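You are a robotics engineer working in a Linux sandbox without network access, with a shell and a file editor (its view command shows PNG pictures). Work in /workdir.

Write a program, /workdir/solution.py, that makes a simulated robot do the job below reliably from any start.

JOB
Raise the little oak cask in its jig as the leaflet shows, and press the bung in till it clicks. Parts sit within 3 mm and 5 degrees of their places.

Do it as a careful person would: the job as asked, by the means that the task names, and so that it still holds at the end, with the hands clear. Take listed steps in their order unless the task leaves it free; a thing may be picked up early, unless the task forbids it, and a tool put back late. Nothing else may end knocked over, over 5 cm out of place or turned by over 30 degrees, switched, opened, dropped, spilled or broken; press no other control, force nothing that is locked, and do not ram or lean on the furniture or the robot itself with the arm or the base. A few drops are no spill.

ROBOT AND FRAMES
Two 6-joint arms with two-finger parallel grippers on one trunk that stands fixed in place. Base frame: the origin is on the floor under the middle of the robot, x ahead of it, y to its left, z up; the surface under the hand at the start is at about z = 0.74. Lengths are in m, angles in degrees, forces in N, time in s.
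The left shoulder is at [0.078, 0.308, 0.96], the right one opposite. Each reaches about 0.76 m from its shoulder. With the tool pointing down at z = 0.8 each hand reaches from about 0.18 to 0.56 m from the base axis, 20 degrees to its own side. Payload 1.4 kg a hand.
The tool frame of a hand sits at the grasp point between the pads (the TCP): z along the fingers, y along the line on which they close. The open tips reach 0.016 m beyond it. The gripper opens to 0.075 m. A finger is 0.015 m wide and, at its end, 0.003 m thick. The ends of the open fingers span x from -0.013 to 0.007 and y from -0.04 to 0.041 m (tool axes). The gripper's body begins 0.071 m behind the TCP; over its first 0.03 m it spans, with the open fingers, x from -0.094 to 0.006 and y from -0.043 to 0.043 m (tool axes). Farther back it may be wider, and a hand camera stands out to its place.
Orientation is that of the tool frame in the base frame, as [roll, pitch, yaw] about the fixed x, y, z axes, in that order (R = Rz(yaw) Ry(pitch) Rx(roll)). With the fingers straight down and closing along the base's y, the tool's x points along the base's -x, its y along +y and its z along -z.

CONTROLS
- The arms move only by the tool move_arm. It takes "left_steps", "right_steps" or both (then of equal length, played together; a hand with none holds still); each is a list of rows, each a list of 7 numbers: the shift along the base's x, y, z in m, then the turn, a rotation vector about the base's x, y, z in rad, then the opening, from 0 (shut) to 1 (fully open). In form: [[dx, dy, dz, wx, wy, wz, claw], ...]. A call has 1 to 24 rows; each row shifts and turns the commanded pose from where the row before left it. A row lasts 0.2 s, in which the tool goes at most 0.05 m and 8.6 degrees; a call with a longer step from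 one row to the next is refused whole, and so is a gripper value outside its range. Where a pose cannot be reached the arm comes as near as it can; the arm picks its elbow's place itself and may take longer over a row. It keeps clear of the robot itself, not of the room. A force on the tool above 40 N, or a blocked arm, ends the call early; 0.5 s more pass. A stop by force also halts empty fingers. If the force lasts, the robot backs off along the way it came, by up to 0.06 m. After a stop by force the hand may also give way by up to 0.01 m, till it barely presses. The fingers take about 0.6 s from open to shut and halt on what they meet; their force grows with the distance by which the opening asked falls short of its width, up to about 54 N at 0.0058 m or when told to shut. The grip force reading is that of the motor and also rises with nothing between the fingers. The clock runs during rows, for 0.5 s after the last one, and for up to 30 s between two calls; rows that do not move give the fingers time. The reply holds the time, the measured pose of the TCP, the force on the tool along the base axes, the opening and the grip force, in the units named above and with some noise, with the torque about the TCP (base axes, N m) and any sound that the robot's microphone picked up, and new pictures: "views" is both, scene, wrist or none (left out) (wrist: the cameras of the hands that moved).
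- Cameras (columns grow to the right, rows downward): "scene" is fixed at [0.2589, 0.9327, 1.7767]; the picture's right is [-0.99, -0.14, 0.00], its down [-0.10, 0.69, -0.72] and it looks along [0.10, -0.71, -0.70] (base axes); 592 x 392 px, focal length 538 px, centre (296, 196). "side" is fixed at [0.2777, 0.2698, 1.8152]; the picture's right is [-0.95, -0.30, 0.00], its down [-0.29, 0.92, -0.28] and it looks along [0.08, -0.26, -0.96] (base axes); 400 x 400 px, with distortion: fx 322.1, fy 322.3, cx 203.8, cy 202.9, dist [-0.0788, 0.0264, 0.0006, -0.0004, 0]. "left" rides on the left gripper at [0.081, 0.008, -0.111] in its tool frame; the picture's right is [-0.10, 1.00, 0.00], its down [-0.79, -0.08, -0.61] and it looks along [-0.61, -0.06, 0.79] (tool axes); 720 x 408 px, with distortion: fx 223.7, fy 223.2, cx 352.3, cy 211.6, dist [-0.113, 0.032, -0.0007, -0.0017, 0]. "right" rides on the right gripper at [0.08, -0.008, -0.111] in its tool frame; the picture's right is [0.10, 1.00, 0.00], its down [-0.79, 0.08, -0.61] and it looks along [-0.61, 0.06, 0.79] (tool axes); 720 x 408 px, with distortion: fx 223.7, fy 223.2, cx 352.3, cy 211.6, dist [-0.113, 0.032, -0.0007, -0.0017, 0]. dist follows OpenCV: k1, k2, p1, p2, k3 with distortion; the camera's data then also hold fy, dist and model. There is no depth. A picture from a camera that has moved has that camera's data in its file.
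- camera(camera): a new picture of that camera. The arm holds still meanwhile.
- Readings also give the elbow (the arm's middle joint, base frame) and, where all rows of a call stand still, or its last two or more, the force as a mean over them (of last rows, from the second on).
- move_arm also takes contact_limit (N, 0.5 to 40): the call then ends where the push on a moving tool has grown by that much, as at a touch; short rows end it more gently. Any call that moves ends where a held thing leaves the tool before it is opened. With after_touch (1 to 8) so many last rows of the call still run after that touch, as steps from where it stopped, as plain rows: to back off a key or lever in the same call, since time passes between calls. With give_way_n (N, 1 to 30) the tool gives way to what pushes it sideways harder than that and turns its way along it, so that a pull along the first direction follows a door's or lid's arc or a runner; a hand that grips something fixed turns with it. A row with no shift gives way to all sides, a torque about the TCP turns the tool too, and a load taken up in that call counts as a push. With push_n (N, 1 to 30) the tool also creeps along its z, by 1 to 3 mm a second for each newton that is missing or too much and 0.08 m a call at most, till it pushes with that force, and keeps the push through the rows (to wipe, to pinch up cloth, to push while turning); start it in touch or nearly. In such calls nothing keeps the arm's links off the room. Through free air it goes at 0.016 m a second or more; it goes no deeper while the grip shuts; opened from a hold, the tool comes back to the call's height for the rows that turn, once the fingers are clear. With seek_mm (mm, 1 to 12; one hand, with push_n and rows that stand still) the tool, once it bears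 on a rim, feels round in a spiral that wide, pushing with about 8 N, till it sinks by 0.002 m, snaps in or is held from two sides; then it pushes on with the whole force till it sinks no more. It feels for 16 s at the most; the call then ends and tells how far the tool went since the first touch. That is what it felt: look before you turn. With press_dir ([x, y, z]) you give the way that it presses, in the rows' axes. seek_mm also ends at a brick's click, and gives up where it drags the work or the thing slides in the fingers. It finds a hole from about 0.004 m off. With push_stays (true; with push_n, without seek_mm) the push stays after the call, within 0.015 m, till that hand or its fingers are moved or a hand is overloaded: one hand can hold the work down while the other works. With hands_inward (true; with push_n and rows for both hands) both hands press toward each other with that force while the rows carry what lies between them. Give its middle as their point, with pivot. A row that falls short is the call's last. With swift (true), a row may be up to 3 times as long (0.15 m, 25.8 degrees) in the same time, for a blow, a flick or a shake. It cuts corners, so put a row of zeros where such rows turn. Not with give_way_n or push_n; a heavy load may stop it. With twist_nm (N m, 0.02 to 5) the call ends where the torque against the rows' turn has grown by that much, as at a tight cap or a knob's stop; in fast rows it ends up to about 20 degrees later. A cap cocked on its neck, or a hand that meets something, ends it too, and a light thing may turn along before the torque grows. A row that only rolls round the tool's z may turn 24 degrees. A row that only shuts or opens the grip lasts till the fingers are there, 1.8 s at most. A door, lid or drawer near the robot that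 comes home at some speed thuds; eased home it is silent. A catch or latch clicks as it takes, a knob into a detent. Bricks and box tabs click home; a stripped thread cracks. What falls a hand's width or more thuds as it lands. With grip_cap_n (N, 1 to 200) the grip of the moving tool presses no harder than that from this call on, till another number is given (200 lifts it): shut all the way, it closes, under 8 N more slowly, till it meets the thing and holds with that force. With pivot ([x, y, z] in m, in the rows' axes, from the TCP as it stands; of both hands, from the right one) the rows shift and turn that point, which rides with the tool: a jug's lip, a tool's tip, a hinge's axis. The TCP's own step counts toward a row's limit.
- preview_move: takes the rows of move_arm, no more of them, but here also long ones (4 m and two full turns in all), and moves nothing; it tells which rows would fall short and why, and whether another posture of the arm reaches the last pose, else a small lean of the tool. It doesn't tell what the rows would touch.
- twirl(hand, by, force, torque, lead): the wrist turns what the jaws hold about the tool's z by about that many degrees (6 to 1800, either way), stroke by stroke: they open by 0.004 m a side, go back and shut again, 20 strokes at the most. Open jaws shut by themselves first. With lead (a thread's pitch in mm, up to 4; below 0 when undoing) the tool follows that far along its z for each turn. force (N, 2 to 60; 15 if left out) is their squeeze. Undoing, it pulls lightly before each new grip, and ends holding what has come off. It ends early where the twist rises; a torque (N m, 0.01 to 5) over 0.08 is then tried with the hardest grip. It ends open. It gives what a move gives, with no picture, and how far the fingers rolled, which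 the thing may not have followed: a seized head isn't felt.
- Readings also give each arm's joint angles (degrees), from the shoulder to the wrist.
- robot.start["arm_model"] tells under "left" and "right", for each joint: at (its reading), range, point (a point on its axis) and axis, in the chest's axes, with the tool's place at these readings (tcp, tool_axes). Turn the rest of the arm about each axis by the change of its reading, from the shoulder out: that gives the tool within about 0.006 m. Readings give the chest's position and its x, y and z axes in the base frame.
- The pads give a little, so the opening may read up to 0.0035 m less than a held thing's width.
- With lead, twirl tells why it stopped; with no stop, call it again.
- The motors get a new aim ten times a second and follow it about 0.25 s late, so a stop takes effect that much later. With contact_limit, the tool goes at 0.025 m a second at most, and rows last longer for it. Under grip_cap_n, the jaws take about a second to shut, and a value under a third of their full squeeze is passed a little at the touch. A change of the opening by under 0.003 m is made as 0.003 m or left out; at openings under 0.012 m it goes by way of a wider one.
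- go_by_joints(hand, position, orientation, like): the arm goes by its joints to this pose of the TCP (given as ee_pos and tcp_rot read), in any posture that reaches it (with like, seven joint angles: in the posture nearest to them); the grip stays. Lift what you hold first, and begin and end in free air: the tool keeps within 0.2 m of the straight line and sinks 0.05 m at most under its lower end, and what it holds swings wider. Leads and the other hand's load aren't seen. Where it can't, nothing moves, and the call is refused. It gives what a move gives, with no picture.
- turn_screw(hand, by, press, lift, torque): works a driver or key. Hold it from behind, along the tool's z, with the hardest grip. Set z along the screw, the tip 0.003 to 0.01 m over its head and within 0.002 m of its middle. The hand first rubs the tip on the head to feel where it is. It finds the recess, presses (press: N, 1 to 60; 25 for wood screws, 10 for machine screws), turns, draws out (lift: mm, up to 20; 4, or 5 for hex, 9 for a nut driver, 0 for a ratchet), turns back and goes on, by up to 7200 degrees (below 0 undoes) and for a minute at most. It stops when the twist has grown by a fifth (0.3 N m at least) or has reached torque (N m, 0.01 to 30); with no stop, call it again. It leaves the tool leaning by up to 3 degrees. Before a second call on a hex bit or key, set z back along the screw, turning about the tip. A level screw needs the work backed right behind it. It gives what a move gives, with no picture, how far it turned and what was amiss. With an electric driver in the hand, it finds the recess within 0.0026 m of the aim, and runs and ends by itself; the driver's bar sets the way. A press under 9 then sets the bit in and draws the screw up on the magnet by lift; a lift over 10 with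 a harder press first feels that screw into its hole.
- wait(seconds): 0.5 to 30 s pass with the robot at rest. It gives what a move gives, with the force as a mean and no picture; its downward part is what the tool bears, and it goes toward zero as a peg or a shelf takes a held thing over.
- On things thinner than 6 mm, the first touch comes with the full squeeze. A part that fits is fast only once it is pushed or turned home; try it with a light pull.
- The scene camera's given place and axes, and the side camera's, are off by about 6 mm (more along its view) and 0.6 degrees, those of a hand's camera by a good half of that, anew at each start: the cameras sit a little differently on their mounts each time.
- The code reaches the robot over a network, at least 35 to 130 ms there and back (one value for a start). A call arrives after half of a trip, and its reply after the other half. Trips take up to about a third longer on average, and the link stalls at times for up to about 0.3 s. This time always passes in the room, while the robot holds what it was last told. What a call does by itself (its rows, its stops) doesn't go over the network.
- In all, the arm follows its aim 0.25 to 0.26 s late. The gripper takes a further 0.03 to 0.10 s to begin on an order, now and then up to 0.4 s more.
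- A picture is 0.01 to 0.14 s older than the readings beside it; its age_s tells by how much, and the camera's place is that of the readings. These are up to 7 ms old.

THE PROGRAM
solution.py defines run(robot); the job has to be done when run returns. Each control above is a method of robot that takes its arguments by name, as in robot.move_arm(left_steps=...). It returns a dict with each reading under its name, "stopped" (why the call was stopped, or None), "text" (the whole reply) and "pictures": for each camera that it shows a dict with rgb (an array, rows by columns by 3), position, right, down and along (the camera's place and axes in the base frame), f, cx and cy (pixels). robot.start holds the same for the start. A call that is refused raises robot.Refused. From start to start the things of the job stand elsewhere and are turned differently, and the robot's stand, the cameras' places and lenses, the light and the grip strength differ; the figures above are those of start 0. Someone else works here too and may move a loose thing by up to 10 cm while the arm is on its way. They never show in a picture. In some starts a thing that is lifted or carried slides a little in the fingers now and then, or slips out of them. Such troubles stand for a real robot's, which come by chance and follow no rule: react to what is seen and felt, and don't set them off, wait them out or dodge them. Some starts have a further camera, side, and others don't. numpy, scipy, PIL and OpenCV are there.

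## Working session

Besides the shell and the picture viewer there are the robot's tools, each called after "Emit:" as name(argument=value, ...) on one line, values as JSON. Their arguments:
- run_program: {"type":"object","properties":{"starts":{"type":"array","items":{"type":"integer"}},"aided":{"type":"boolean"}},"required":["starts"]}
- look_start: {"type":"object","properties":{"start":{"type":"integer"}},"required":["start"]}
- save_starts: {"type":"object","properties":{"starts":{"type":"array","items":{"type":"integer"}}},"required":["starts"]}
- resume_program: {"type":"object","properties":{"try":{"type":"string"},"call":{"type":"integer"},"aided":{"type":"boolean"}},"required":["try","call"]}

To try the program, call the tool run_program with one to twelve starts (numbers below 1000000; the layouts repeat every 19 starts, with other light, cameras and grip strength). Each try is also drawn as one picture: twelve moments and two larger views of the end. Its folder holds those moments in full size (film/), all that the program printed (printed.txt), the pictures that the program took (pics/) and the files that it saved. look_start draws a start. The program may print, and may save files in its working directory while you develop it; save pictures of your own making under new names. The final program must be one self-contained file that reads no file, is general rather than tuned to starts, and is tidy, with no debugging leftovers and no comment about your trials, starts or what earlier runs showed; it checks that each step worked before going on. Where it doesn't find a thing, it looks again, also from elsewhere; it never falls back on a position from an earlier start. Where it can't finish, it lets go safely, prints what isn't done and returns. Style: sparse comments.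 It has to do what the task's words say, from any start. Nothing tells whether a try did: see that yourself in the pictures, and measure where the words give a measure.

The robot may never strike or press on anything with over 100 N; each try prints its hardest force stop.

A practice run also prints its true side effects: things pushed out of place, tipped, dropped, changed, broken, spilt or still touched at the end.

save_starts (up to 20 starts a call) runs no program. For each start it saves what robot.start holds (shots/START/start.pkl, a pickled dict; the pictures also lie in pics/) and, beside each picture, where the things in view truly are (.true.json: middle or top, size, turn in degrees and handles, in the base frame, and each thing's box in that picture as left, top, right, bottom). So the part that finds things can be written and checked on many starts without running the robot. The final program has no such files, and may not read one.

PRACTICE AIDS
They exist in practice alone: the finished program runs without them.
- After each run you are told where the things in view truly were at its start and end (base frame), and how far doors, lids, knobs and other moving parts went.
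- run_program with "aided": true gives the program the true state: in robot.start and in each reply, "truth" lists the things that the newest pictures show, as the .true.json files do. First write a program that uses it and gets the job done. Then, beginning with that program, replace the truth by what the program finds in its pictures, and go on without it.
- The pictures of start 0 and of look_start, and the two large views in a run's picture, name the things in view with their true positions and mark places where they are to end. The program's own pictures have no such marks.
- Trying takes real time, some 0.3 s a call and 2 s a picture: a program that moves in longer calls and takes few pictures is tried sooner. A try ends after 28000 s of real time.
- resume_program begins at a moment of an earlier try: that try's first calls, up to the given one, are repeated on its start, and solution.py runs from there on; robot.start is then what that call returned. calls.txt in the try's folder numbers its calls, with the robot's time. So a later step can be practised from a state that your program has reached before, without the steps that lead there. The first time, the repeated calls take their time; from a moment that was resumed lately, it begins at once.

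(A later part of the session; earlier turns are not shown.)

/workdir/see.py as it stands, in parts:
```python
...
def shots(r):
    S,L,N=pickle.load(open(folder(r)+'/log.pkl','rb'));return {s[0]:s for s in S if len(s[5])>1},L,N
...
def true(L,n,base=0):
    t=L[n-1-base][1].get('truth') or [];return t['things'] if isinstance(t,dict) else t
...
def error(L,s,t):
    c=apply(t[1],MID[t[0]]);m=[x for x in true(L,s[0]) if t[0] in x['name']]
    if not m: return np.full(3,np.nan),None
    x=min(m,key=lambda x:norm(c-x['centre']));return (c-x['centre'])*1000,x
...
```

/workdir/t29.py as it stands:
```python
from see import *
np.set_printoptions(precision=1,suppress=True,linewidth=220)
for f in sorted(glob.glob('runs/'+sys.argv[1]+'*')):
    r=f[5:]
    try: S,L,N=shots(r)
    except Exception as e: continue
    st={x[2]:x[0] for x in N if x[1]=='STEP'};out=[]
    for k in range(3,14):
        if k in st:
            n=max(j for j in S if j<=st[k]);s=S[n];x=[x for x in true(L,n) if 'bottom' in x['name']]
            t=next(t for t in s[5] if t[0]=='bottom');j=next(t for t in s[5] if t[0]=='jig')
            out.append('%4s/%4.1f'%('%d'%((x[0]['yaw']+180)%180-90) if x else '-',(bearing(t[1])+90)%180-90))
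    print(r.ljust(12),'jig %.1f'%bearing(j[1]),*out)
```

Emit:
run_program(starts=[100,101,102,103,104,105,106,107,108,109,132,133], aided=true)

```text
start 100: the program ran to its end; ended at 1572 s after 942 calls; force stops 0; side effects: none; picture: runs/047_start100/film.png
truly, at the start (base frame, m): small hoop middle [0.415, 0.14, 0.748], turned -97.0 degrees; large hoop middle [0.408, -0.242, 0.747], turned -90.0 degrees; large hoop middle [0.381, 0.295, 0.747], turned -98.0 degrees; small hoop middle [0.376, -0.389, 0.748], turned -92.0 degrees; cask bottom middle [0.393, 0.021, 0.757], turned -87.0 degrees; oak stave middle [0.508, 0.092, 0.818], turned -90.0 degrees; oak stave middle [0.508, 0.148, 0.818], turned -90.0 degrees; oak stave middle [0.508, 0.204, 0.818], turned -90.0 degrees; oak stave middle [0.508, 0.26, 0.818], turned -90.0 degrees; oak stave middle [0.508, 0.316, 0.818], turned -90.0 degrees; oak stave middle [0.508, -0.192, 0.818], turned -90.0 degrees; oak stave middle [0.508, -0.248, 0.818], turned -90.0 degrees; oak stave middle [0.508, -0.304, 0.818], turned -90.0 degrees; oak stave middle [0.508, -0.36, 0.818], turned -90.0 degrees; cask head middle [0.369, -0.108, 0.754], turned -90.0 degrees; bung middle [0.481, -0.413, 0.754], turned -107.0 degrees
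truly, at the end (base frame, m): small hoop middle [0.542, -0.05, 0.764], turned -77.0 degrees; large hoop middle [0.542, -0.05, 0.853], turned 43.0 degrees; large hoop middle [0.541, -0.05, 0.799], turned -150.0 degrees; small hoop middle [0.542, -0.05, 0.888], turned 45.0 degrees; cask bottom middle [0.542, -0.05, 0.769], turned -98.0 degrees; oak stave middle [0.567, -0.006, 0.826], turned 151.0 degrees; oak stave middle [0.491, -0.05, 0.826], turned -90.0 degrees; oak stave middle [0.535, -0.1, 0.826], turned -8.0 degrees; oak stave middle [0.504, -0.084, 0.826], turned -48.0 degrees; oak stave middle [0.589, -0.032, 0.826], turned 111.0 degrees; oak stave middle [0.533, 0.0, 0.826], turned -169.0 degrees; oak stave middle [0.503, -0.017, 0.826], turned -130.0 degrees; oak stave middle [0.569, -0.093, 0.826], turned 32.0 degrees; oak stave middle [0.59, -0.066, 0.826], turned 71.0 degrees; cask head middle [0.541, -0.05, 0.903], turned -88.0 degrees; bung middle [0.541, -0.05, 0.917], turned -99.0 degrees
Setback with the chest hoop: injected drop.
Setback with the chest hoop: it has been moved.
Setback with the top hoop: injected drop.
Setback with the top hoop: it has been moved.
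Setback with the head: injected drop.

start 101: the program ran to its end; ended at 341 s after 118 calls; force stops 0; side effects: hoop foot on the floor; picture: runs/047_start101/film.png
truly, at the start (base frame, m): small hoop middle [0.418, 0.153, 0.748], turned -95.0 degrees; large hoop middle [0.416, -0.256, 0.747], turned -92.0 degrees; large hoop middle [0.418, 0.288, 0.747], turned -90.0 degrees; small hoop middle [0.396, -0.433, 0.748], turned -111.0 degrees; cask bottom middle [0.399, 0.025, 0.757], turned -95.0 degrees; oak stave middle [0.508, 0.092, 0.818], turned -90.0 degrees; oak stave middle [0.508, 0.148, 0.818], turned -90.0 degrees; oak stave middle [0.508, 0.204, 0.818], turned -90.0 degrees; oak stave middle [0.508, 0.26, 0.818], turned -90.0 degrees; oak stave middle [0.508, 0.316, 0.818], turned -90.0 degrees; oak stave middle [0.508, -0.192, 0.818], turned -90.0 degrees; oak stave middle [0.508, -0.248, 0.818], turned -90.0 degrees; oak stave middle [0.508, -0.304, 0.818], turned -90.0 degrees; oak stave middle [0.508, -0.36, 0.818], turned -90.0 degrees; cask head middle [0.38, -0.107, 0.754], turned -85.0 degrees; bung middle [0.507, -0.443, 0.754], turned -112.0 degrees
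truly, at the end (base frame, m): small hoop middle [0.921, 1.855, 0.008], turned -131.0 degrees; large hoop middle [0.416, -0.256, 0.747], turned -92.0 degrees; large hoop middle [0.418, 0.288, 0.747], turned -90.0 degrees; small hoop middle [0.396, -0.433, 0.748], turned -111.0 degrees; cask bottom middle [0.399, 0.025, 0.757], turned -95.0 degrees; oak stave middle [0.508, 0.092, 0.818], turned -90.0 degrees; oak stave middle [0.508, 0.148, 0.818], turned -90.0 degrees; oak stave middle [0.508, 0.204, 0.818], turned -90.0 degrees; oak stave middle [0.508, 0.26, 0.818], turned -90.0 degrees; oak stave middle [0.508, 0.316, 0.818], turned -90.0 degrees; oak stave middle [0.508, -0.192, 0.818], turned -90.0 degrees; oak stave middle [0.508, -0.248, 0.818], turned -90.0 degrees; oak stave middle [0.508, -0.304, 0.818], turned -90.0 degrees; oak stave middle [0.508, -0.36, 0.818], turned -90.0 degrees; cask head middle [0.38, -0.107, 0.754], turned -85.0 degrees; bung middle [0.507, -0.443, 0.754], turned -112.0 degrees
Setback with the foot hoop: stopped in row 11 (right hand): the held thing left the tool; the commanded pose is now the measured one.
1 Failed('could not find: small hoop')

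start 102: the program ran to its end; ended at 1726 s after 968 calls; force stops 0; side effects: none; picture: runs/047_start102/film.png
truly, at the start (base frame, m): small hoop middle [0.416, 0.178, 0.748], turned -89.0 degrees; large hoop middle [0.373, -0.261, 0.747], turned -90.0 degrees; large hoop middle [0.395, 0.323, 0.747], turned -90.0 degrees; small hoop middle [0.385, -0.417, 0.748], turned -70.0 degrees; cask bottom middle [0.437, 0.06, 0.757], turned -94.0 degrees; oak stave middle [0.508, 0.092, 0.818], turned -90.0 degrees; oak stave middle [0.508, 0.148, 0.818], turned -90.0 degrees; oak stave middle [0.508, 0.204, 0.818], turned -90.0 degrees; oak stave middle [0.508, 0.26, 0.818], turned -90.0 degrees; oak stave middle [0.508, 0.316, 0.818], turned -90.0 degrees; oak stave middle [0.508, -0.192, 0.818], turned -90.0 degrees; oak stave middle [0.508, -0.248, 0.818], turned -90.0 degrees; oak stave middle [0.508, -0.304, 0.818], turned -90.0 degrees; oak stave middle [0.508, -0.36, 0.818], turned -90.0 degrees; cask head middle [0.424, -0.12, 0.754], turned -90.0 degrees; bung middle [0.523, -0.454, 0.754], turned -72.0 degrees
truly, at the end (base frame, m): small hoop middle [0.541, -0.049, 0.764], turned -88.0 degrees; large hoop middle [0.54, -0.049, 0.853], turned -24.0 degrees; large hoop middle [0.541, -0.049, 0.799], turned -151.0 degrees; small hoop middle [0.54, -0.049, 0.888], turned -20.0 degrees; cask bottom middle [0.541, -0.05, 0.769], turned -100.0 degrees; oak stave middle [0.566, -0.005, 0.826], turned 150.0 degrees; oak stave middle [0.49, -0.049, 0.826], turned -91.0 degrees; oak stave middle [0.533, -0.1, 0.826], turned -8.0 degrees; oak stave middle [0.502, -0.082, 0.826], turned -49.0 degrees; oak stave middle [0.588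, -0.031, 0.826], turned 111.0 degrees; oak stave middle [0.532, 0.001, 0.826], turned -170.0 degrees; oak stave middle [0.502, -0.016, 0.826], turned -130.0 degrees; oak stave middle [0.567, -0.092, 0.826], turned 32.0 degrees; oak stave middle [0.589, -0.065, 0.826], turned 71.0 degrees; cask head middle [0.542, -0.049, 0.903], turned -83.0 degrees; bung middle [0.542, -0.049, 0.917], turned -27.0 degrees
Setback with the chest hoop: injected drop.
Setback with the chest hoop: it has been moved.
Setback with the chest hoop: stopped in row 7 (right hand): the held thing left the tool; the commanded pose is now the measured one.
Setback with the head: injected drop.

start 103: the program ran to its end; ended at 1652 s after 935 calls; force stops 0; side effects: none; picture: runs/047_start103/film.png
truly, at the start (base frame, m): small hoop middle [0.398, 0.167, 0.748], turned -97.0 degrees; large hoop middle [0.394, -0.239, 0.747], turned -94.0 degrees; large hoop middle [0.395, 0.339, 0.747], turned -96.0 degrees; small hoop middle [0.404, -0.379, 0.748], turned -89.0 degrees; cask bottom middle [0.436, 0.021, 0.757], turned -85.0 degrees; oak stave middle [0.508, 0.092, 0.818], turned -90.0 degrees; oak stave middle [0.508, 0.148, 0.818], turned -90.0 degrees; oak stave middle [0.508, 0.204, 0.818], turned -90.0 degrees; oak stave middle [0.508, 0.26, 0.818], turned -90.0 degrees; oak stave middle [0.508, 0.316, 0.818], turned -90.0 degrees; oak stave middle [0.508, -0.192, 0.818], turned -90.0 degrees; oak stave middle [0.508, -0.248, 0.818], turned -90.0 degrees; oak stave middle [0.508, -0.304, 0.818], turned -90.0 degrees; oak stave middle [0.508, -0.36, 0.818], turned -90.0 degrees; cask head middle [0.396, -0.101, 0.754], turned -82.0 degrees; bung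 middle [0.521, -0.479, 0.754], turned -76.0 degrees
truly, at the end (base frame, m): small hoop middle [0.541, -0.05, 0.764], turned -156.0 degrees; large hoop middle [0.541, -0.049, 0.853], turned -2.0 degrees; large hoop middle [0.541, -0.05, 0.799], turned -160.0 degrees; small hoop middle [0.541, -0.049, 0.888], turned -154.0 degrees; cask bottom middle [0.542, -0.05, 0.769], turned -95.0 degrees; oak stave middle [0.568, -0.005, 0.826], turned 149.0 degrees; oak stave middle [0.491, -0.05, 0.826], turned -91.0 degrees; oak stave middle [0.533, -0.099, 0.826], turned -9.0 degrees; oak stave middle [0.503, -0.083, 0.826], turned -49.0 degrees; oak stave middle [0.589, -0.032, 0.826], turned 109.0 degrees; oak stave middle [0.503, -0.016, 0.826], turned -131.0 degrees; oak stave middle [0.534, 0.001, 0.826], turned -171.0 degrees; oak stave middle [0.567, -0.093, 0.826], turned 30.0 degrees; oak stave middle [0.589, -0.067, 0.826], turned 70.0 degrees; cask head middle [0.543, -0.048, 0.903], turned -82.0 degrees; bung middle [0.543, -0.048, 0.917], turned -26.0 degrees
Setback with the bottom: it has been moved.
Setback with the chest hoop: injected drop.
Setback with the top hoop: injected drop.
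Setback with the top hoop: it has been moved.

start 104: the program ran to its end; ended at 1589 s after 965 calls; force stops 0; side effects: none; picture: runs/047_start104/film.png
truly, at the start (base frame, m): small hoop middle [0.423, 0.141, 0.748], turned -84.0 degrees; large hoop middle [0.41, -0.257, 0.747], turned -89.0 degrees; large hoop middle [0.403, 0.316, 0.747], turned -108.0 degrees; small hoop middle [0.378, -0.44, 0.748], turned -85.0 degrees; cask bottom middle [0.373, 0.02, 0.757], turned -89.0 degrees; oak stave middle [0.508, 0.092, 0.818], turned -90.0 degrees; oak stave middle [0.508, 0.148, 0.818], turned -90.0 degrees; oak stave middle [0.508, 0.204, 0.818], turned -90.0 degrees; oak stave middle [0.508, 0.26, 0.818], turned -90.0 degrees; oak stave middle [0.508, 0.316, 0.818], turned -90.0 degrees; oak stave middle [0.508, -0.192, 0.818], turned -90.0 degrees; oak stave middle [0.508, -0.248, 0.818], turned -90.0 degrees; oak stave middle [0.508, -0.304, 0.818], turned -90.0 degrees; oak stave middle [0.508, -0.36, 0.818], turned -90.0 degrees; cask head middle [0.424, -0.121, 0.754], turned -90.0 degrees; bung middle [0.49, -0.464, 0.754], turned -100.0 degrees
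truly, at the end (base frame, m): small hoop middle [0.541, -0.05, 0.764], turned -132.0 degrees; large hoop middle [0.541, -0.051, 0.853], turned 45.0 degrees; large hoop middle [0.541, -0.05, 0.799], turned -159.0 degrees; small hoop middle [0.541, -0.051, 0.888], turned -33.0 degrees; cask bottom middle [0.542, -0.05, 0.769], turned -104.0 degrees; oak stave middle [0.567, -0.006, 0.826], turned 151.0 degrees; oak stave middle [0.491, -0.051, 0.826], turned -91.0 degrees; oak stave middle [0.534, -0.1, 0.826], turned -7.0 degrees; oak stave middle [0.503, -0.083, 0.826], turned -50.0 degrees; oak stave middle [0.589, -0.032, 0.826], turned 111.0 degrees; oak stave middle [0.533, 0.0, 0.826], turned -169.0 degrees; oak stave middle [0.502, -0.018, 0.826], turned -130.0 degrees; oak stave middle [0.568, -0.093, 0.826], turned 31.0 degrees; oak stave middle [0.59, -0.067, 0.826], turned 71.0 degrees; cask head middle [0.542, -0.049, 0.903], turned -89.0 degrees; bung middle [0.542, -0.049, 0.917], turned -51.0 degrees
Setback with the chest hoop: injected drop.
Setback with the head: injected drop.

start 105: the program ran to its end; ended at 1610 s after 843 calls; force stops 0; side effects: hoop low on the floor; picture: runs/047_start105/film.png
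truly, at the start (base frame, m): small hoop middle [0.386, 0.148, 0.748], turned -88.0 degrees; large hoop middle [0.378, -0.252, 0.747], turned -90.0 degrees; large hoop middle [0.406, 0.324, 0.747], turned -78.0 degrees; small hoop middle [0.402, -0.388, 0.748], turned -89.0 degrees; cask bottom middle [0.418, 0.031, 0.757], turned -90.0 degrees; oak stave middle [0.508, 0.092, 0.818], turned -90.0 degrees; oak stave middle [0.508, 0.148, 0.818], turned -90.0 degrees; oak stave middle [0.508, 0.204, 0.818], turned -90.0 degrees; oak stave middle [0.508, 0.26, 0.818], turned -90.0 degrees; oak stave middle [0.508, 0.316, 0.818], turned -90.0 degrees; oak stave middle [0.508, -0.192, 0.818], turned -90.0 degrees; oak stave middle [0.508, -0.248, 0.818], turned -90.0 degrees; oak stave middle [0.508, -0.304, 0.818], turned -90.0 degrees; oak stave middle [0.508, -0.36, 0.818], turned -90.0 degrees; cask head middle [0.377, -0.104, 0.754], turned -84.0 degrees; bung middle [0.521, -0.416, 0.754], turned -96.0 degrees
truly, at the end (base frame, m): small hoop middle [0.541, -0.05, 0.764], turned -77.0 degrees; large hoop middle [-3.178, 1.921, 0.007], turned 41.0 degrees; large hoop middle [0.541, -0.05, 0.799], turned -139.0 degrees; small hoop middle [0.402, -0.388, 0.748], turned -89.0 degrees; cask bottom middle [0.542, -0.05, 0.769], turned -107.0 degrees; oak stave middle [0.489, -0.051, 0.826], turned -89.0 degrees; oak stave middle [0.504, -0.084, 0.826], turned -48.0 degrees; oak stave middle [0.535, -0.1, 0.826], turned -8.0 degrees; oak stave middle [0.567, -0.005, 0.826], turned 150.0 degrees; oak stave middle [0.589, -0.031, 0.826], turned 111.0 degrees; oak stave middle [0.533, 0.001, 0.826], turned -171.0 degrees; oak stave middle [0.503, -0.016, 0.826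], turned -131.0 degrees; oak stave middle [0.569, -0.093, 0.826], turned 31.0 degrees; oak stave middle [0.59, -0.066, 0.826], turned 71.0 degrees; cask head middle [0.377, -0.104, 0.754], turned -84.0 degrees; bung middle [0.521, -0.416, 0.754], turned -96.0 degrees
Setback with the chest hoop: injected drop.
14 Failed('could not find: large hoop')

start 106: the program ran to its end; ended at 1708 s after 1041 calls; force stops 0; side effects: none; picture: runs/047_start106/film.png
truly, at the start (base frame, m): small hoop middle [0.369, 0.142, 0.748], turned -88.0 degrees; large hoop middle [0.41, -0.251, 0.747], turned -97.0 degrees; large hoop middle [0.397, 0.298, 0.747], turned -88.0 degrees; small hoop middle [0.409, -0.425, 0.748], turned -109.0 degrees; cask bottom middle [0.429, 0.014, 0.757], turned -99.0 degrees; oak stave middle [0.508, 0.092, 0.818], turned -90.0 degrees; oak stave middle [0.508, 0.148, 0.818], turned -90.0 degrees; oak stave middle [0.508, 0.204, 0.818], turned -90.0 degrees; oak stave middle [0.508, 0.26, 0.818], turned -90.0 degrees; oak stave middle [0.508, 0.316, 0.818], turned -90.0 degrees; oak stave middle [0.508, -0.192, 0.818], turned -90.0 degrees; oak stave middle [0.508, -0.248, 0.818], turned -90.0 degrees; oak stave middle [0.508, -0.304, 0.818], turned -90.0 degrees; oak stave middle [0.508, -0.36, 0.818], turned -90.0 degrees; cask head middle [0.391, -0.11, 0.754], turned -93.0 degrees; bung middle [0.563, -0.369, 0.754], turned -70.0 degrees
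truly, at the end (base frame, m): small hoop middle [0.541, -0.05, 0.764], turned -76.0 degrees; large hoop middle [0.541, -0.05, 0.853], turned -39.0 degrees; large hoop middle [0.541, -0.05, 0.799], turned -144.0 degrees; small hoop middle [0.541, -0.05, 0.888], turned 75.0 degrees; cask bottom middle [0.542, -0.05, 0.769], turned -104.0 degrees; oak stave middle [0.49, -0.049, 0.826], turned -93.0 degrees; oak stave middle [0.502, -0.082, 0.826], turned -50.0 degrees; oak stave middle [0.533, -0.099, 0.826], turned -9.0 degrees; oak stave middle [0.566, -0.005, 0.826], turned 150.0 degrees; oak stave middle [0.589, -0.032, 0.826], turned 111.0 degrees; oak stave middle [0.532, 0.0, 0.826], turned -170.0 degrees; oak stave middle [0.502, -0.016, 0.826], turned -131.0 degrees; oak stave middle [0.568, -0.093, 0.826], turned 31.0 degrees; oak stave middle [0.589, -0.066, 0.826], turned 71.0 degrees; cask head middle [0.542, -0.049, 0.903], turned -97.0 degrees; bung middle [0.542, -0.049, 0.917], turned -28.0 degrees
Setback with the chest hoop: injected drop.
Setback with the top hoop: injected drop.
Setback with the top hoop: it has been moved.

start 107: the program ran to its end; ended at 1508 s after 933 calls; force stops 0; side effects: none; picture: runs/047_start107/film.png
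truly, at the start (base frame, m): small hoop middle [0.426, 0.154, 0.748], turned -91.0 degrees; large hoop middle [0.395, -0.259, 0.747], turned -88.0 degrees; large hoop middle [0.385, 0.292, 0.747], turned -100.0 degrees; small hoop middle [0.383, -0.414, 0.748], turned -79.0 degrees; cask bottom middle [0.409, 0.015, 0.757], turned -67.0 degrees; oak stave middle [0.508, 0.092, 0.818], turned -90.0 degrees; oak stave middle [0.508, 0.148, 0.818], turned -90.0 degrees; oak stave middle [0.508, 0.204, 0.818], turned -90.0 degrees; oak stave middle [0.508, 0.26, 0.818], turned -90.0 degrees; oak stave middle [0.508, 0.316, 0.818], turned -90.0 degrees; oak stave middle [0.508, -0.192, 0.818], turned -90.0 degrees; oak stave middle [0.508, -0.248, 0.818], turned -90.0 degrees; oak stave middle [0.508, -0.304, 0.818], turned -90.0 degrees; oak stave middle [0.508, -0.36, 0.818], turned -90.0 degrees; cask head middle [0.383, -0.122, 0.754], turned -90.0 degrees; bung middle [0.595, -0.442, 0.754], turned -89.0 degrees
truly, at the end (base frame, m): small hoop middle [0.541, -0.05, 0.764], turned -133.0 degrees; large hoop middle [0.541, -0.051, 0.853], turned -24.0 degrees; large hoop middle [0.541, -0.05, 0.799], turned -152.0 degrees; small hoop middle [0.541, -0.051, 0.888], turned -27.0 degrees; cask bottom middle [0.541, -0.05, 0.769], turned -98.0 degrees; oak stave middle [0.491, -0.05, 0.826], turned -91.0 degrees; oak stave middle [0.533, -0.1, 0.826], turned -9.0 degrees; oak stave middle [0.503, -0.083, 0.826], turned -49.0 degrees; oak stave middle [0.566, -0.006, 0.826], turned 151.0 degrees; oak stave middle [0.589, -0.032, 0.826], turned 111.0 degrees; oak stave middle [0.532, 0.0, 0.826], turned -170.0 degrees; oak stave middle [0.502, -0.018, 0.826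], turned -131.0 degrees; oak stave middle [0.568, -0.094, 0.826], turned 32.0 degrees; oak stave middle [0.589, -0.067, 0.826], turned 71.0 degrees; cask head middle [0.542, -0.05, 0.903], turned -84.0 degrees; bung middle [0.542, -0.05, 0.917], turned -38.0 degrees
Setback with the chest hoop: injected drop.
Setback with the head: injected drop.

start 108: the program ran to its end; ended at 1815 s after 1086 calls; force stops 0; side effects: none; picture: runs/047_start108/film.png
truly, at the start (base frame, m): small hoop middle [0.393, 0.171, 0.748], turned -95.0 degrees; large hoop middle [0.406, -0.252, 0.747], turned -97.0 degrees; large hoop middle [0.388, 0.315, 0.747], turned -79.0 degrees; small hoop middle [0.411, -0.451, 0.748], turned -111.0 degrees; cask bottom middle [0.424, 0.036, 0.757], turned -115.0 degrees; oak stave middle [0.508, 0.092, 0.818], turned -90.0 degrees; oak stave middle [0.508, 0.148, 0.818], turned -90.0 degrees; oak stave middle [0.508, 0.204, 0.818], turned -90.0 degrees; oak stave middle [0.508, 0.26, 0.818], turned -90.0 degrees; oak stave middle [0.508, 0.316, 0.818], turned -90.0 degrees; oak stave middle [0.508, -0.192, 0.818], turned -90.0 degrees; oak stave middle [0.508, -0.248, 0.818], turned -90.0 degrees; oak stave middle [0.508, -0.304, 0.818], turned -90.0 degrees; oak stave middle [0.508, -0.36, 0.818], turned -90.0 degrees; cask head middle [0.378, -0.108, 0.754], turned -84.0 degrees; bung middle [0.541, -0.464, 0.754], turned -92.0 degrees
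truly, at the end (base frame, m): small hoop middle [0.542, -0.05, 0.764], turned -137.0 degrees; large hoop middle [0.542, -0.049, 0.853], turned 127.0 degrees; large hoop middle [0.542, -0.05, 0.799], turned -132.0 degrees; small hoop middle [0.542, -0.05, 0.888], turned -71.0 degrees; cask bottom middle [0.542, -0.05, 0.769], turned -103.0 degrees; oak stave middle [0.491, -0.049, 0.826], turned -91.0 degrees; oak stave middle [0.535, -0.1, 0.826], turned -9.0 degrees; oak stave middle [0.504, -0.084, 0.826], turned -48.0 degrees; oak stave middle [0.568, -0.007, 0.826], turned 150.0 degrees; oak stave middle [0.59, -0.033, 0.826], turned 110.0 degrees; oak stave middle [0.534, 0.0, 0.826], turned -170.0 degrees; oak stave middle [0.504, -0.017, 0.826], turned -131.0 degrees; oak stave middle [0.568, -0.094, 0.826], turned 31.0 degrees; oak stave middle [0.59, -0.067, 0.826], turned 71.0 degrees; cask head middle [0.523, -0.062, 0.91], turned -82.0 degrees; bung middle [0.541, -0.464, 0.754], turned -92.0 degrees
Setback with the chest hoop: injected drop.
Setback with the head: a pose was out of reach.
Setback with the head: the fingers do not get to their place.
Setback with the head: the fingers do not get to their place.
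Setback with the head: the fingers do not get to their place.
Setback with the head: the fingers do not get to their place.
Setback with the head: the fingers do not get to their place.
Setback with the head: the fingers do not get to their place.
Setback with the head: the fingers do not get to their place.
Setback with the head: the fingers do not get to their place.
Setback with the head: the fingers do not get to their place.
Setback with the head: the fingers do not get to their place.
Setback with the head: the fingers do not get to their place.
Setback with the head: the fingers do not get to their place.
Setback with the head: the fingers do not get to their place.
16 Failed('too many setbacks')

start 109: the program ran to its end; ended at 1565 s after 889 calls; force stops 0; side effects: none; picture: runs/047_start109/film.png
truly, at the start (base frame, m): small hoop middle [0.39, 0.143, 0.748], turned -78.0 degrees; large hoop middle [0.395, -0.261, 0.747], turned -94.0 degrees; large hoop middle [0.387, 0.342, 0.747], turned -92.0 degrees; small hoop middle [0.417, -0.431, 0.748], turned -101.0 degrees; cask bottom middle [0.383, 0.019, 0.757], turned -89.0 degrees; oak stave middle [0.508, 0.092, 0.818], turned -90.0 degrees; oak stave middle [0.508, 0.148, 0.818], turned -90.0 degrees; oak stave middle [0.508, 0.204, 0.818], turned -90.0 degrees; oak stave middle [0.508, 0.26, 0.818], turned -90.0 degrees; oak stave middle [0.508, 0.316, 0.818], turned -90.0 degrees; oak stave middle [0.508, -0.192, 0.818], turned -90.0 degrees; oak stave middle [0.508, -0.248, 0.818], turned -90.0 degrees; oak stave middle [0.508, -0.304, 0.818], turned -90.0 degrees; oak stave middle [0.508, -0.36, 0.818], turned -90.0 degrees; cask head middle [0.386, -0.094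, 0.754], turned -91.0 degrees; bung middle [0.516, -0.446, 0.754], turned -115.0 degrees
truly, at the end (base frame, m): small hoop middle [0.541, -0.05, 0.764], turned -64.0 degrees; large hoop middle [0.541, -0.051, 0.853], turned -19.0 degrees; large hoop middle [0.541, -0.051, 0.799], turned -151.0 degrees; small hoop middle [0.541, -0.052, 0.888], turned -52.0 degrees; cask bottom middle [0.542, -0.05, 0.769], turned -91.0 degrees; oak stave middle [0.49, -0.052, 0.826], turned -89.0 degrees; oak stave middle [0.503, -0.084, 0.826], turned -49.0 degrees; oak stave middle [0.534, -0.101, 0.826], turned -9.0 degrees; oak stave middle [0.566, -0.007, 0.826], turned 151.0 degrees; oak stave middle [0.589, -0.032, 0.826], turned 111.0 degrees; oak stave middle [0.502, -0.019, 0.826], turned -129.0 degrees; oak stave middle [0.532, -0.001, 0.826], turned -169.0 degrees; oak stave middle [0.568, -0.094, 0.826], turned 31.0 degrees; oak stave middle [0.589, -0.067, 0.826], turned 71.0 degrees; cask head middle [0.542, -0.05, 0.903], turned -91.0 degrees; bung middle [0.542, -0.05, 0.917], turned -68.0 degrees
Setback with the waist hoop: it has been moved.
Setback with the chest hoop: injected drop.

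start 132: the program ran to its end; ended at 2501 s after 935 calls; force stops 0; side effects: none; picture: runs/047_start132/film.png
truly, at the start (base frame, m): small hoop middle [0.399, 0.152, 0.748], turned -85.0 degrees; large hoop middle [0.407, -0.263, 0.747], turned -91.0 degrees; large hoop middle [0.399, 0.323, 0.747], turned -72.0 degrees; small hoop middle [0.406, -0.418, 0.748], turned -65.0 degrees; cask bottom middle [0.431, 0.005, 0.757], turned -78.0 degrees; oak stave middle [0.508, 0.092, 0.818], turned -90.0 degrees; oak stave middle [0.508, 0.148, 0.818], turned -90.0 degrees; oak stave middle [0.508, 0.204, 0.818], turned -90.0 degrees; oak stave middle [0.508, 0.26, 0.818], turned -90.0 degrees; oak stave middle [0.508, 0.316, 0.818], turned -90.0 degrees; oak stave middle [0.508, -0.192, 0.818], turned -90.0 degrees; oak stave middle [0.508, -0.248, 0.818], turned -90.0 degrees; oak stave middle [0.508, -0.304, 0.818], turned -90.0 degrees; oak stave middle [0.508, -0.36, 0.818], turned -90.0 degrees; cask head middle [0.378, -0.119, 0.754], turned -85.0 degrees; bung middle [0.551, -0.473, 0.754], turned -130.0 degrees
truly, at the end (base frame, m): small hoop middle [0.541, -0.05, 0.764], turned -77.0 degrees; large hoop middle [0.498, -0.113, 0.799], turned -51.0 degrees; large hoop middle [0.541, -0.051, 0.799], turned -124.0 degrees; small hoop middle [0.406, -0.418, 0.748], turned -65.0 degrees; cask bottom middle [0.541, -0.05, 0.769], turned -92.0 degrees; oak stave middle [0.489, -0.049, 0.826], turned -91.0 degrees; oak stave middle [0.533, -0.1, 0.826], turned -10.0 degrees; oak stave middle [0.503, -0.084, 0.826], turned -49.0 degrees; oak stave middle [0.567, -0.007, 0.826], turned 149.0 degrees; oak stave middle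 [0.589, -0.033, 0.826], turned 110.0 degrees; oak stave middle [0.533, 0.0, 0.826], turned -171.0 degrees; oak stave middle [0.503, -0.016, 0.826], turned -131.0 degrees; oak stave middle [0.567, -0.094, 0.826], turned 30.0 degrees; oak stave middle [0.589, -0.068, 0.826], turned 70.0 degrees; cask head middle [0.378, -0.119, 0.754], turned -85.0 degrees; bung middle [0.551, -0.473, 0.754], turned -130.0 degrees
Setback with the chest hoop: injected drop.
Setback with the chest hoop: it has been moved.
Setback with the chest hoop: it has been moved.
Setback with the chest hoop: it has been moved.
Setback with the chest hoop: it has been moved.
Setback with the chest hoop: it has been moved.
Setback with the chest hoop: it has been moved.
Setback with the chest hoop: it has been moved.
Setback with the chest hoop: it has been moved.
Setback with the chest hoop: it has been moved.
Setback with the chest hoop: it has been moved.
Setback with the chest hoop: it has been moved.
Setback with the chest hoop: it has been moved.
Setback with the chest hoop: it has been moved.
14 Failed('too many setbacks')

start 133: the program ran to its end; ended at 1743 s after 995 calls; force stops 0; side effects: none; picture: runs/047_start133/film.png
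truly, at the start (base frame, m): small hoop middle [0.384, 0.156, 0.748], turned -76.0 degrees; large hoop middle [0.415, -0.259, 0.747], turned -96.0 degrees; large hoop middle [0.423, 0.306, 0.747], turned -89.0 degrees; small hoop middle [0.386, -0.436, 0.748], turned -91.0 degrees; cask bottom middle [0.376, 0.026, 0.757], turned -98.0 degrees; oak stave middle [0.508, 0.092, 0.818], turned -90.0 degrees; oak stave middle [0.508, 0.148, 0.818], turned -90.0 degrees; oak stave middle [0.508, 0.204, 0.818], turned -90.0 degrees; oak stave middle [0.508, 0.26, 0.818], turned -90.0 degrees; oak stave middle [0.508, 0.316, 0.818], turned -90.0 degrees; oak stave middle [0.508, -0.192, 0.818], turned -90.0 degrees; oak stave middle [0.508, -0.248, 0.818], turned -90.0 degrees; oak stave middle [0.508, -0.304, 0.818], turned -90.0 degrees; oak stave middle [0.508, -0.36, 0.818], turned -90.0 degrees; cask head middle [0.413, -0.118, 0.754], turned -84.0 degrees; bung middle [0.482, -0.475, 0.754], turned -58.0 degrees
truly, at the end (base frame, m): small hoop middle [0.541, -0.049, 0.764], turned -64.0 degrees; large hoop middle [0.541, -0.049, 0.853], turned 86.0 degrees; large hoop middle [0.541, -0.049, 0.799], turned -140.0 degrees; small hoop middle [0.541, -0.049, 0.888], turned 56.0 degrees; cask bottom middle [0.542, -0.05, 0.769], turned -98.0 degrees; oak stave middle [0.566, -0.005, 0.826], turned 151.0 degrees; oak stave middle [0.491, -0.049, 0.826], turned -90.0 degrees; oak stave middle [0.534, -0.099, 0.826], turned -8.0 degrees; oak stave middle [0.504, -0.083, 0.826], turned -49.0 degrees; oak stave middle [0.589, -0.031, 0.826], turned 111.0 degrees; oak stave middle [0.502, -0.016, 0.826], turned -131.0 degrees; oak stave middle [0.532, 0.001, 0.826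], turned -170.0 degrees; oak stave middle [0.568, -0.092, 0.826], turned 32.0 degrees; oak stave middle [0.59, -0.065, 0.826], turned 71.0 degrees; cask head middle [0.541, -0.049, 0.903], turned -82.0 degrees; bung middle [0.541, -0.049, 0.917], turned -7.0 degrees
Setback with the foot hoop: it has been moved.
Setback with the chest hoop: injected drop.
Setback with the top hoop: injected drop.
```

```bash
cd /workdir && export OMP_NUM_THREADS=1; python3 t29.py 047 | cut -c1-220; for d in runs/047_start*; do echo $d $(grep "inject turn" $d/notes.txt | head -1) ; grep -E " skew " $d/notes.txt | awk '{printf "%s:%s:%.1f(%.2f) ", $1,$3,$4,$5}'; echo; done
```

```text
047_start100 jig -0.1    5/ 5.7    5/ 5.4    6/ 5.4    6/ 5.6    6/ 5.6    6/ 5.6    6/ 4.1    5/ 4.6    5/ 4.8   -7/ 0.4   -8/ 4.1
047_start101 jig -0.1
047_start102 jig -0.2    6/ 5.8    6/ 6.1    5/ 4.4    5/ 4.8    5/ 4.6    5/ 4.9    4/ 2.9    5/ 4.4    5/ 4.9   -9/ 5.7   -9/ 5.3
047_start103 jig -0.5   -6/-6.8   -6/-6.6   -6/-6.3   -5/-6.3   -7/-7.5   -3/-4.4   -3/-6.9   -3/-3.7   -3/-3.9   -4/-5.1   -4/-5.9
047_start104 jig -0.3    6/ 6.7    6/ 6.5    7/ 6.2    6/ 5.8    6/ 5.9    4/ 2.2    5/ 4.5    6/ 5.6    7/ 7.7  -13/ 5.1  -13/ 5.7
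047_start105 jig -0.2    6/ 6.0    6/ 6.3    7/ 6.0    5/ 5.2    6/ 5.3    9/ 7.4    9/ 6.8   10/ 9.5   11/10.5  -17/ 5.0  -17/ 5.6
047_start106 jig -0.2   -6/-6.2   -6/-6.0   -6/-6.4   -6/-6.5   -6/-6.9   -6/-6.5   -6/-7.0   -6/-6.4    4/ 3.6  -14/ 1.5  -13/ 1.7
047_start107 jig 0.5    6/ 5.7    6/ 6.2    6/ 5.9    6/ 6.2    7/ 6.6    8/ 6.0    7/ 4.4    7/ 6.6    5/ 6.1  -10/ 0.2   -7/ 4.2
047_start108 jig 0.5    6/ 6.2    6/ 6.6   10/ 9.2    9/ 8.8    9/ 8.3    8/ 7.9    8/ 7.4    8/ 8.0    8/ 8.5  -13/ 6.1  -13/ 5.9
047_start109 jig -0.2   -5/-6.1   -5/-5.3   -4/-4.2   -4/-3.5   -4/-5.6   -4/-3.9   -3/-5.5   -3/-2.8   -1/-0.9   -2/-2.6   -2/-1.6
047_start132 jig 0.3   -4/-4.3   -4/-4.0   -3/-2.6   -2/-2.3   -3/-3.0   -2/-2.0   -2/-3.4   -2/-2.1   -1/-1.4   -1/-2.0    0/-3.9
047_start133 jig 0.3    7/ 7.1    7/ 7.4    7/ 7.0    7/ 7.5    7/ 7.9    8/ 8.3    7/ 6.7    7/ 7.6    8/ 8.1   -9/ 6.5   -8/ 6.7
runs/047_start100 90 inject turn 5.057
426:220:4.6(1.00) 476:140:5.1(0.86) 480:140:5.2(0.93) 484:140:4.9(0.96) 491:140:4.7(0.85) 497:140:4.8(0.88) 507:140:4.9(0.86) 517:140:5.1(0.99) 527:140:5.2(0.79) 537:140:5.1(0.97) 
runs/047_start101

runs/047_start102 85 inject turn 5.485
425:220:4.6(0.99) 474:140:5.0(0.74) 478:140:5.1(0.95) 488:140:5.3(0.92) 492:140:5.4(0.98) 502:140:5.4(0.97) 509:140:5.2(0.91) 518:140:5.0(0.97) 526:140:5.2(0.97) 536:140:5.2(0.98) 
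runs/047_start103 92 inject turn -6.097
468:220:-2.6(0.97) 526:140:-3.6(0.00) 
runs/047_start104 72 inject turn 5.808
483:220:6.1(1.00) 527:140:7.6(0.95) 531:140:7.4(0.95) 541:140:6.7(0.93) 550:140:6.5(0.99) 560:140:6.6(0.98) 566:140:6.3(0.97) 574:140:6.3(0.99) 584:140:6.1(0.99) 592:140:6.2(0.99) 
runs/047_start105 121 inject turn 5.613
510:220:9.9(0.97) 581:140:10.2(0.92) 591:140:8.5(0.97) 598:140:7.7(0.88) 608:140:7.2(0.96) 618:140:6.7(0.83) 628:140:6.7(0.75) 634:140:6.6(0.87) 636:140:6.5(0.81) 645:140:5.9(0.94) 
runs/047_start106 118 inject turn -6.097
472:220:-5.8(0.99) 478:220:-6.4(0.96) 483:220:-5.9(0.95) 493:220:-5.7(0.98) 501:220:-3.5(0.93) 509:220:-2.1(0.90) 519:220:-1.4(0.94) 528:220:2.1(0.94) 571:140:3.6(0.85) 590:140:3.3(0.98) 600:140:2.8(0.99) 610:140:2.3(0.97) 618:140:2.3(0.99) 622:140:2.3(0.88) 632:140:2.3(0.99) 642:140:2.3(0.99) 652:140:2.0(0.93) 
runs/047_start107 88 inject turn 6.291
450:220:6.8(1.00) 497:140:5.6(0.99) 501:140:5.6(0.95) 505:140:5.4(0.81) 509:140:5.4(0.98) 519:140:5.4(0.91) 529:140:5.3(0.74) 539:140:5.1(0.76) 545:140:5.1(0.80) 555:140:5.2(0.88) 
runs/047_start108 98 inject turn 5.485
507:220:8.0(0.97) 558:140:7.9(0.96) 562:140:7.7(0.99) 569:140:7.2(0.92) 579:140:6.7(0.99) 589:140:6.0(0.92) 599:140:5.8(0.88) 609:140:5.7(0.97) 619:140:5.7(0.91) 628:140:5.5(0.99) 
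runs/047_start109 95 inject turn -5.849
464:220:-2.7(0.99) 468:220:-2.3(0.90) 474:220:-2.0(0.96) 476:220:-1.5(0.93) 486:220:-1.6(0.97) 496:220:-1.1(0.90) 538:140:-0.7(0.91) 
runs/047_start132 85 inject turn -4.34
432:220:-1.9(1.00) 487:140:-2.1(0.94) 
runs/047_start133 120 inject turn 6.695
469:220:7.4(0.98) 518:140:7.7(0.92) 525:140:7.5(0.97) 535:140:7.2(0.99) 542:140:7.2(0.98) 548:140:7.0(0.97) 558:140:6.9(0.96) 568:140:6.8(0.94) 577:140:6.7(0.95) 587:140:6.4(0.79) 
```

```bash
cd /workdir && export OMP_NUM_THREADS=1; python3 see.py 047_start104 "527,550,566,592" bottom:25 900 2 && cp v/a.png v/b.png; python3 - <<'EOF'
from see import *
for r,ns in ('047_start104',(527,531,541,550,560,566,574,584,592)),('047_start106',(472,478,483,493,501,509,519,528)),('047_start100',(476,480,484,491,497,507,517,527,537)):
    S,L,N=shots(r)
    out=[]
    for n in ns:
        x=[x for x in true(L,n) if 'bottom' in x['name']];s=S[n];h=next(t for t in s[5] if t[4]);e,_=error(L,s,h)
        out.append('%s(%.1f,%.1f)'%(x and '%d'%((x[0]['yaw']+180)%180-90),e[0],e[1]))
    print(r,*out)
EOF
grep -A14 "^527 skew" runs/047_start104/notes.txt | cut -c1-150
```

```text
047_start104 7(3.1,-1.6) 7(2.5,-2.5) 5(2.0,-2.8) 3(2.1,-3.3) -3(1.3,-2.8) -3(0.8,-3.8) -8(0.0,-3.7) -12(0.5,-3.5) -13(0.3,-4.0)
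047_start106 -6(4.3,-2.8) -6(3.7,-3.1) -6(4.2,-3.2) -6(3.6,-3.0) -3(4.3,-2.4) -2(3.8,-2.5) -2(3.6,-2.7) 3(3.8,-3.1)
047_start100 5(-4.0,-4.3) 5(-4.5,-3.4) 5(-4.4,-3.6) 5(-4.3,-3.9) 3(-4.6,-3.8) 2(-4.7,-4.3) -1(-4.4,-3.6) -3(-4.0,-3.0) -7(-4.0,-3.5)
527 skew 140 7.588 0.9507 24
530 stair (6, 22) [ 0.6 -0.2 -0.3  0.2  0.1  0.2] 0.7886
531 skew 140 7.387 0.9544 24
540 stair (np.float64(10.0), 22) [ 1.7  0.2 -0.3 -0.   0.5 -0.3] 0.7892
541 skew 140 6.726 0.9278 24
549 stair (np.float64(10.8), 22) [-0.9  0.6  0.2 -0.2  1.1  0.2] 0.845
550 skew 140 6.465 0.9853 24
559 stair (np.float64(11.600000000000001), 22) [-1.2  0.   1.1 -0.3  1.1 -0.5] 0.8603
560 skew 140 6.578 0.9765 27
565 stair (np.float64(12.400000000000002), 22) [ 0.7  0.5 -1.   0.1  0.9  0.3] 0.8828
566 skew 140 6.288 0.9721 28
573 stair (np.float64(13.200000000000003), 22) [ 0.2 -0.  -0.2  0.1  1.3  0.4] 0.8535
574 skew 140 6.31 0.9854 26
583 stair (np.float64(14.000000000000004), 22) [-0.8 -0.9  1.9 -0.5  0.9  0.1] 0.8688
584 skew 140 6.096 0.9874 28
```

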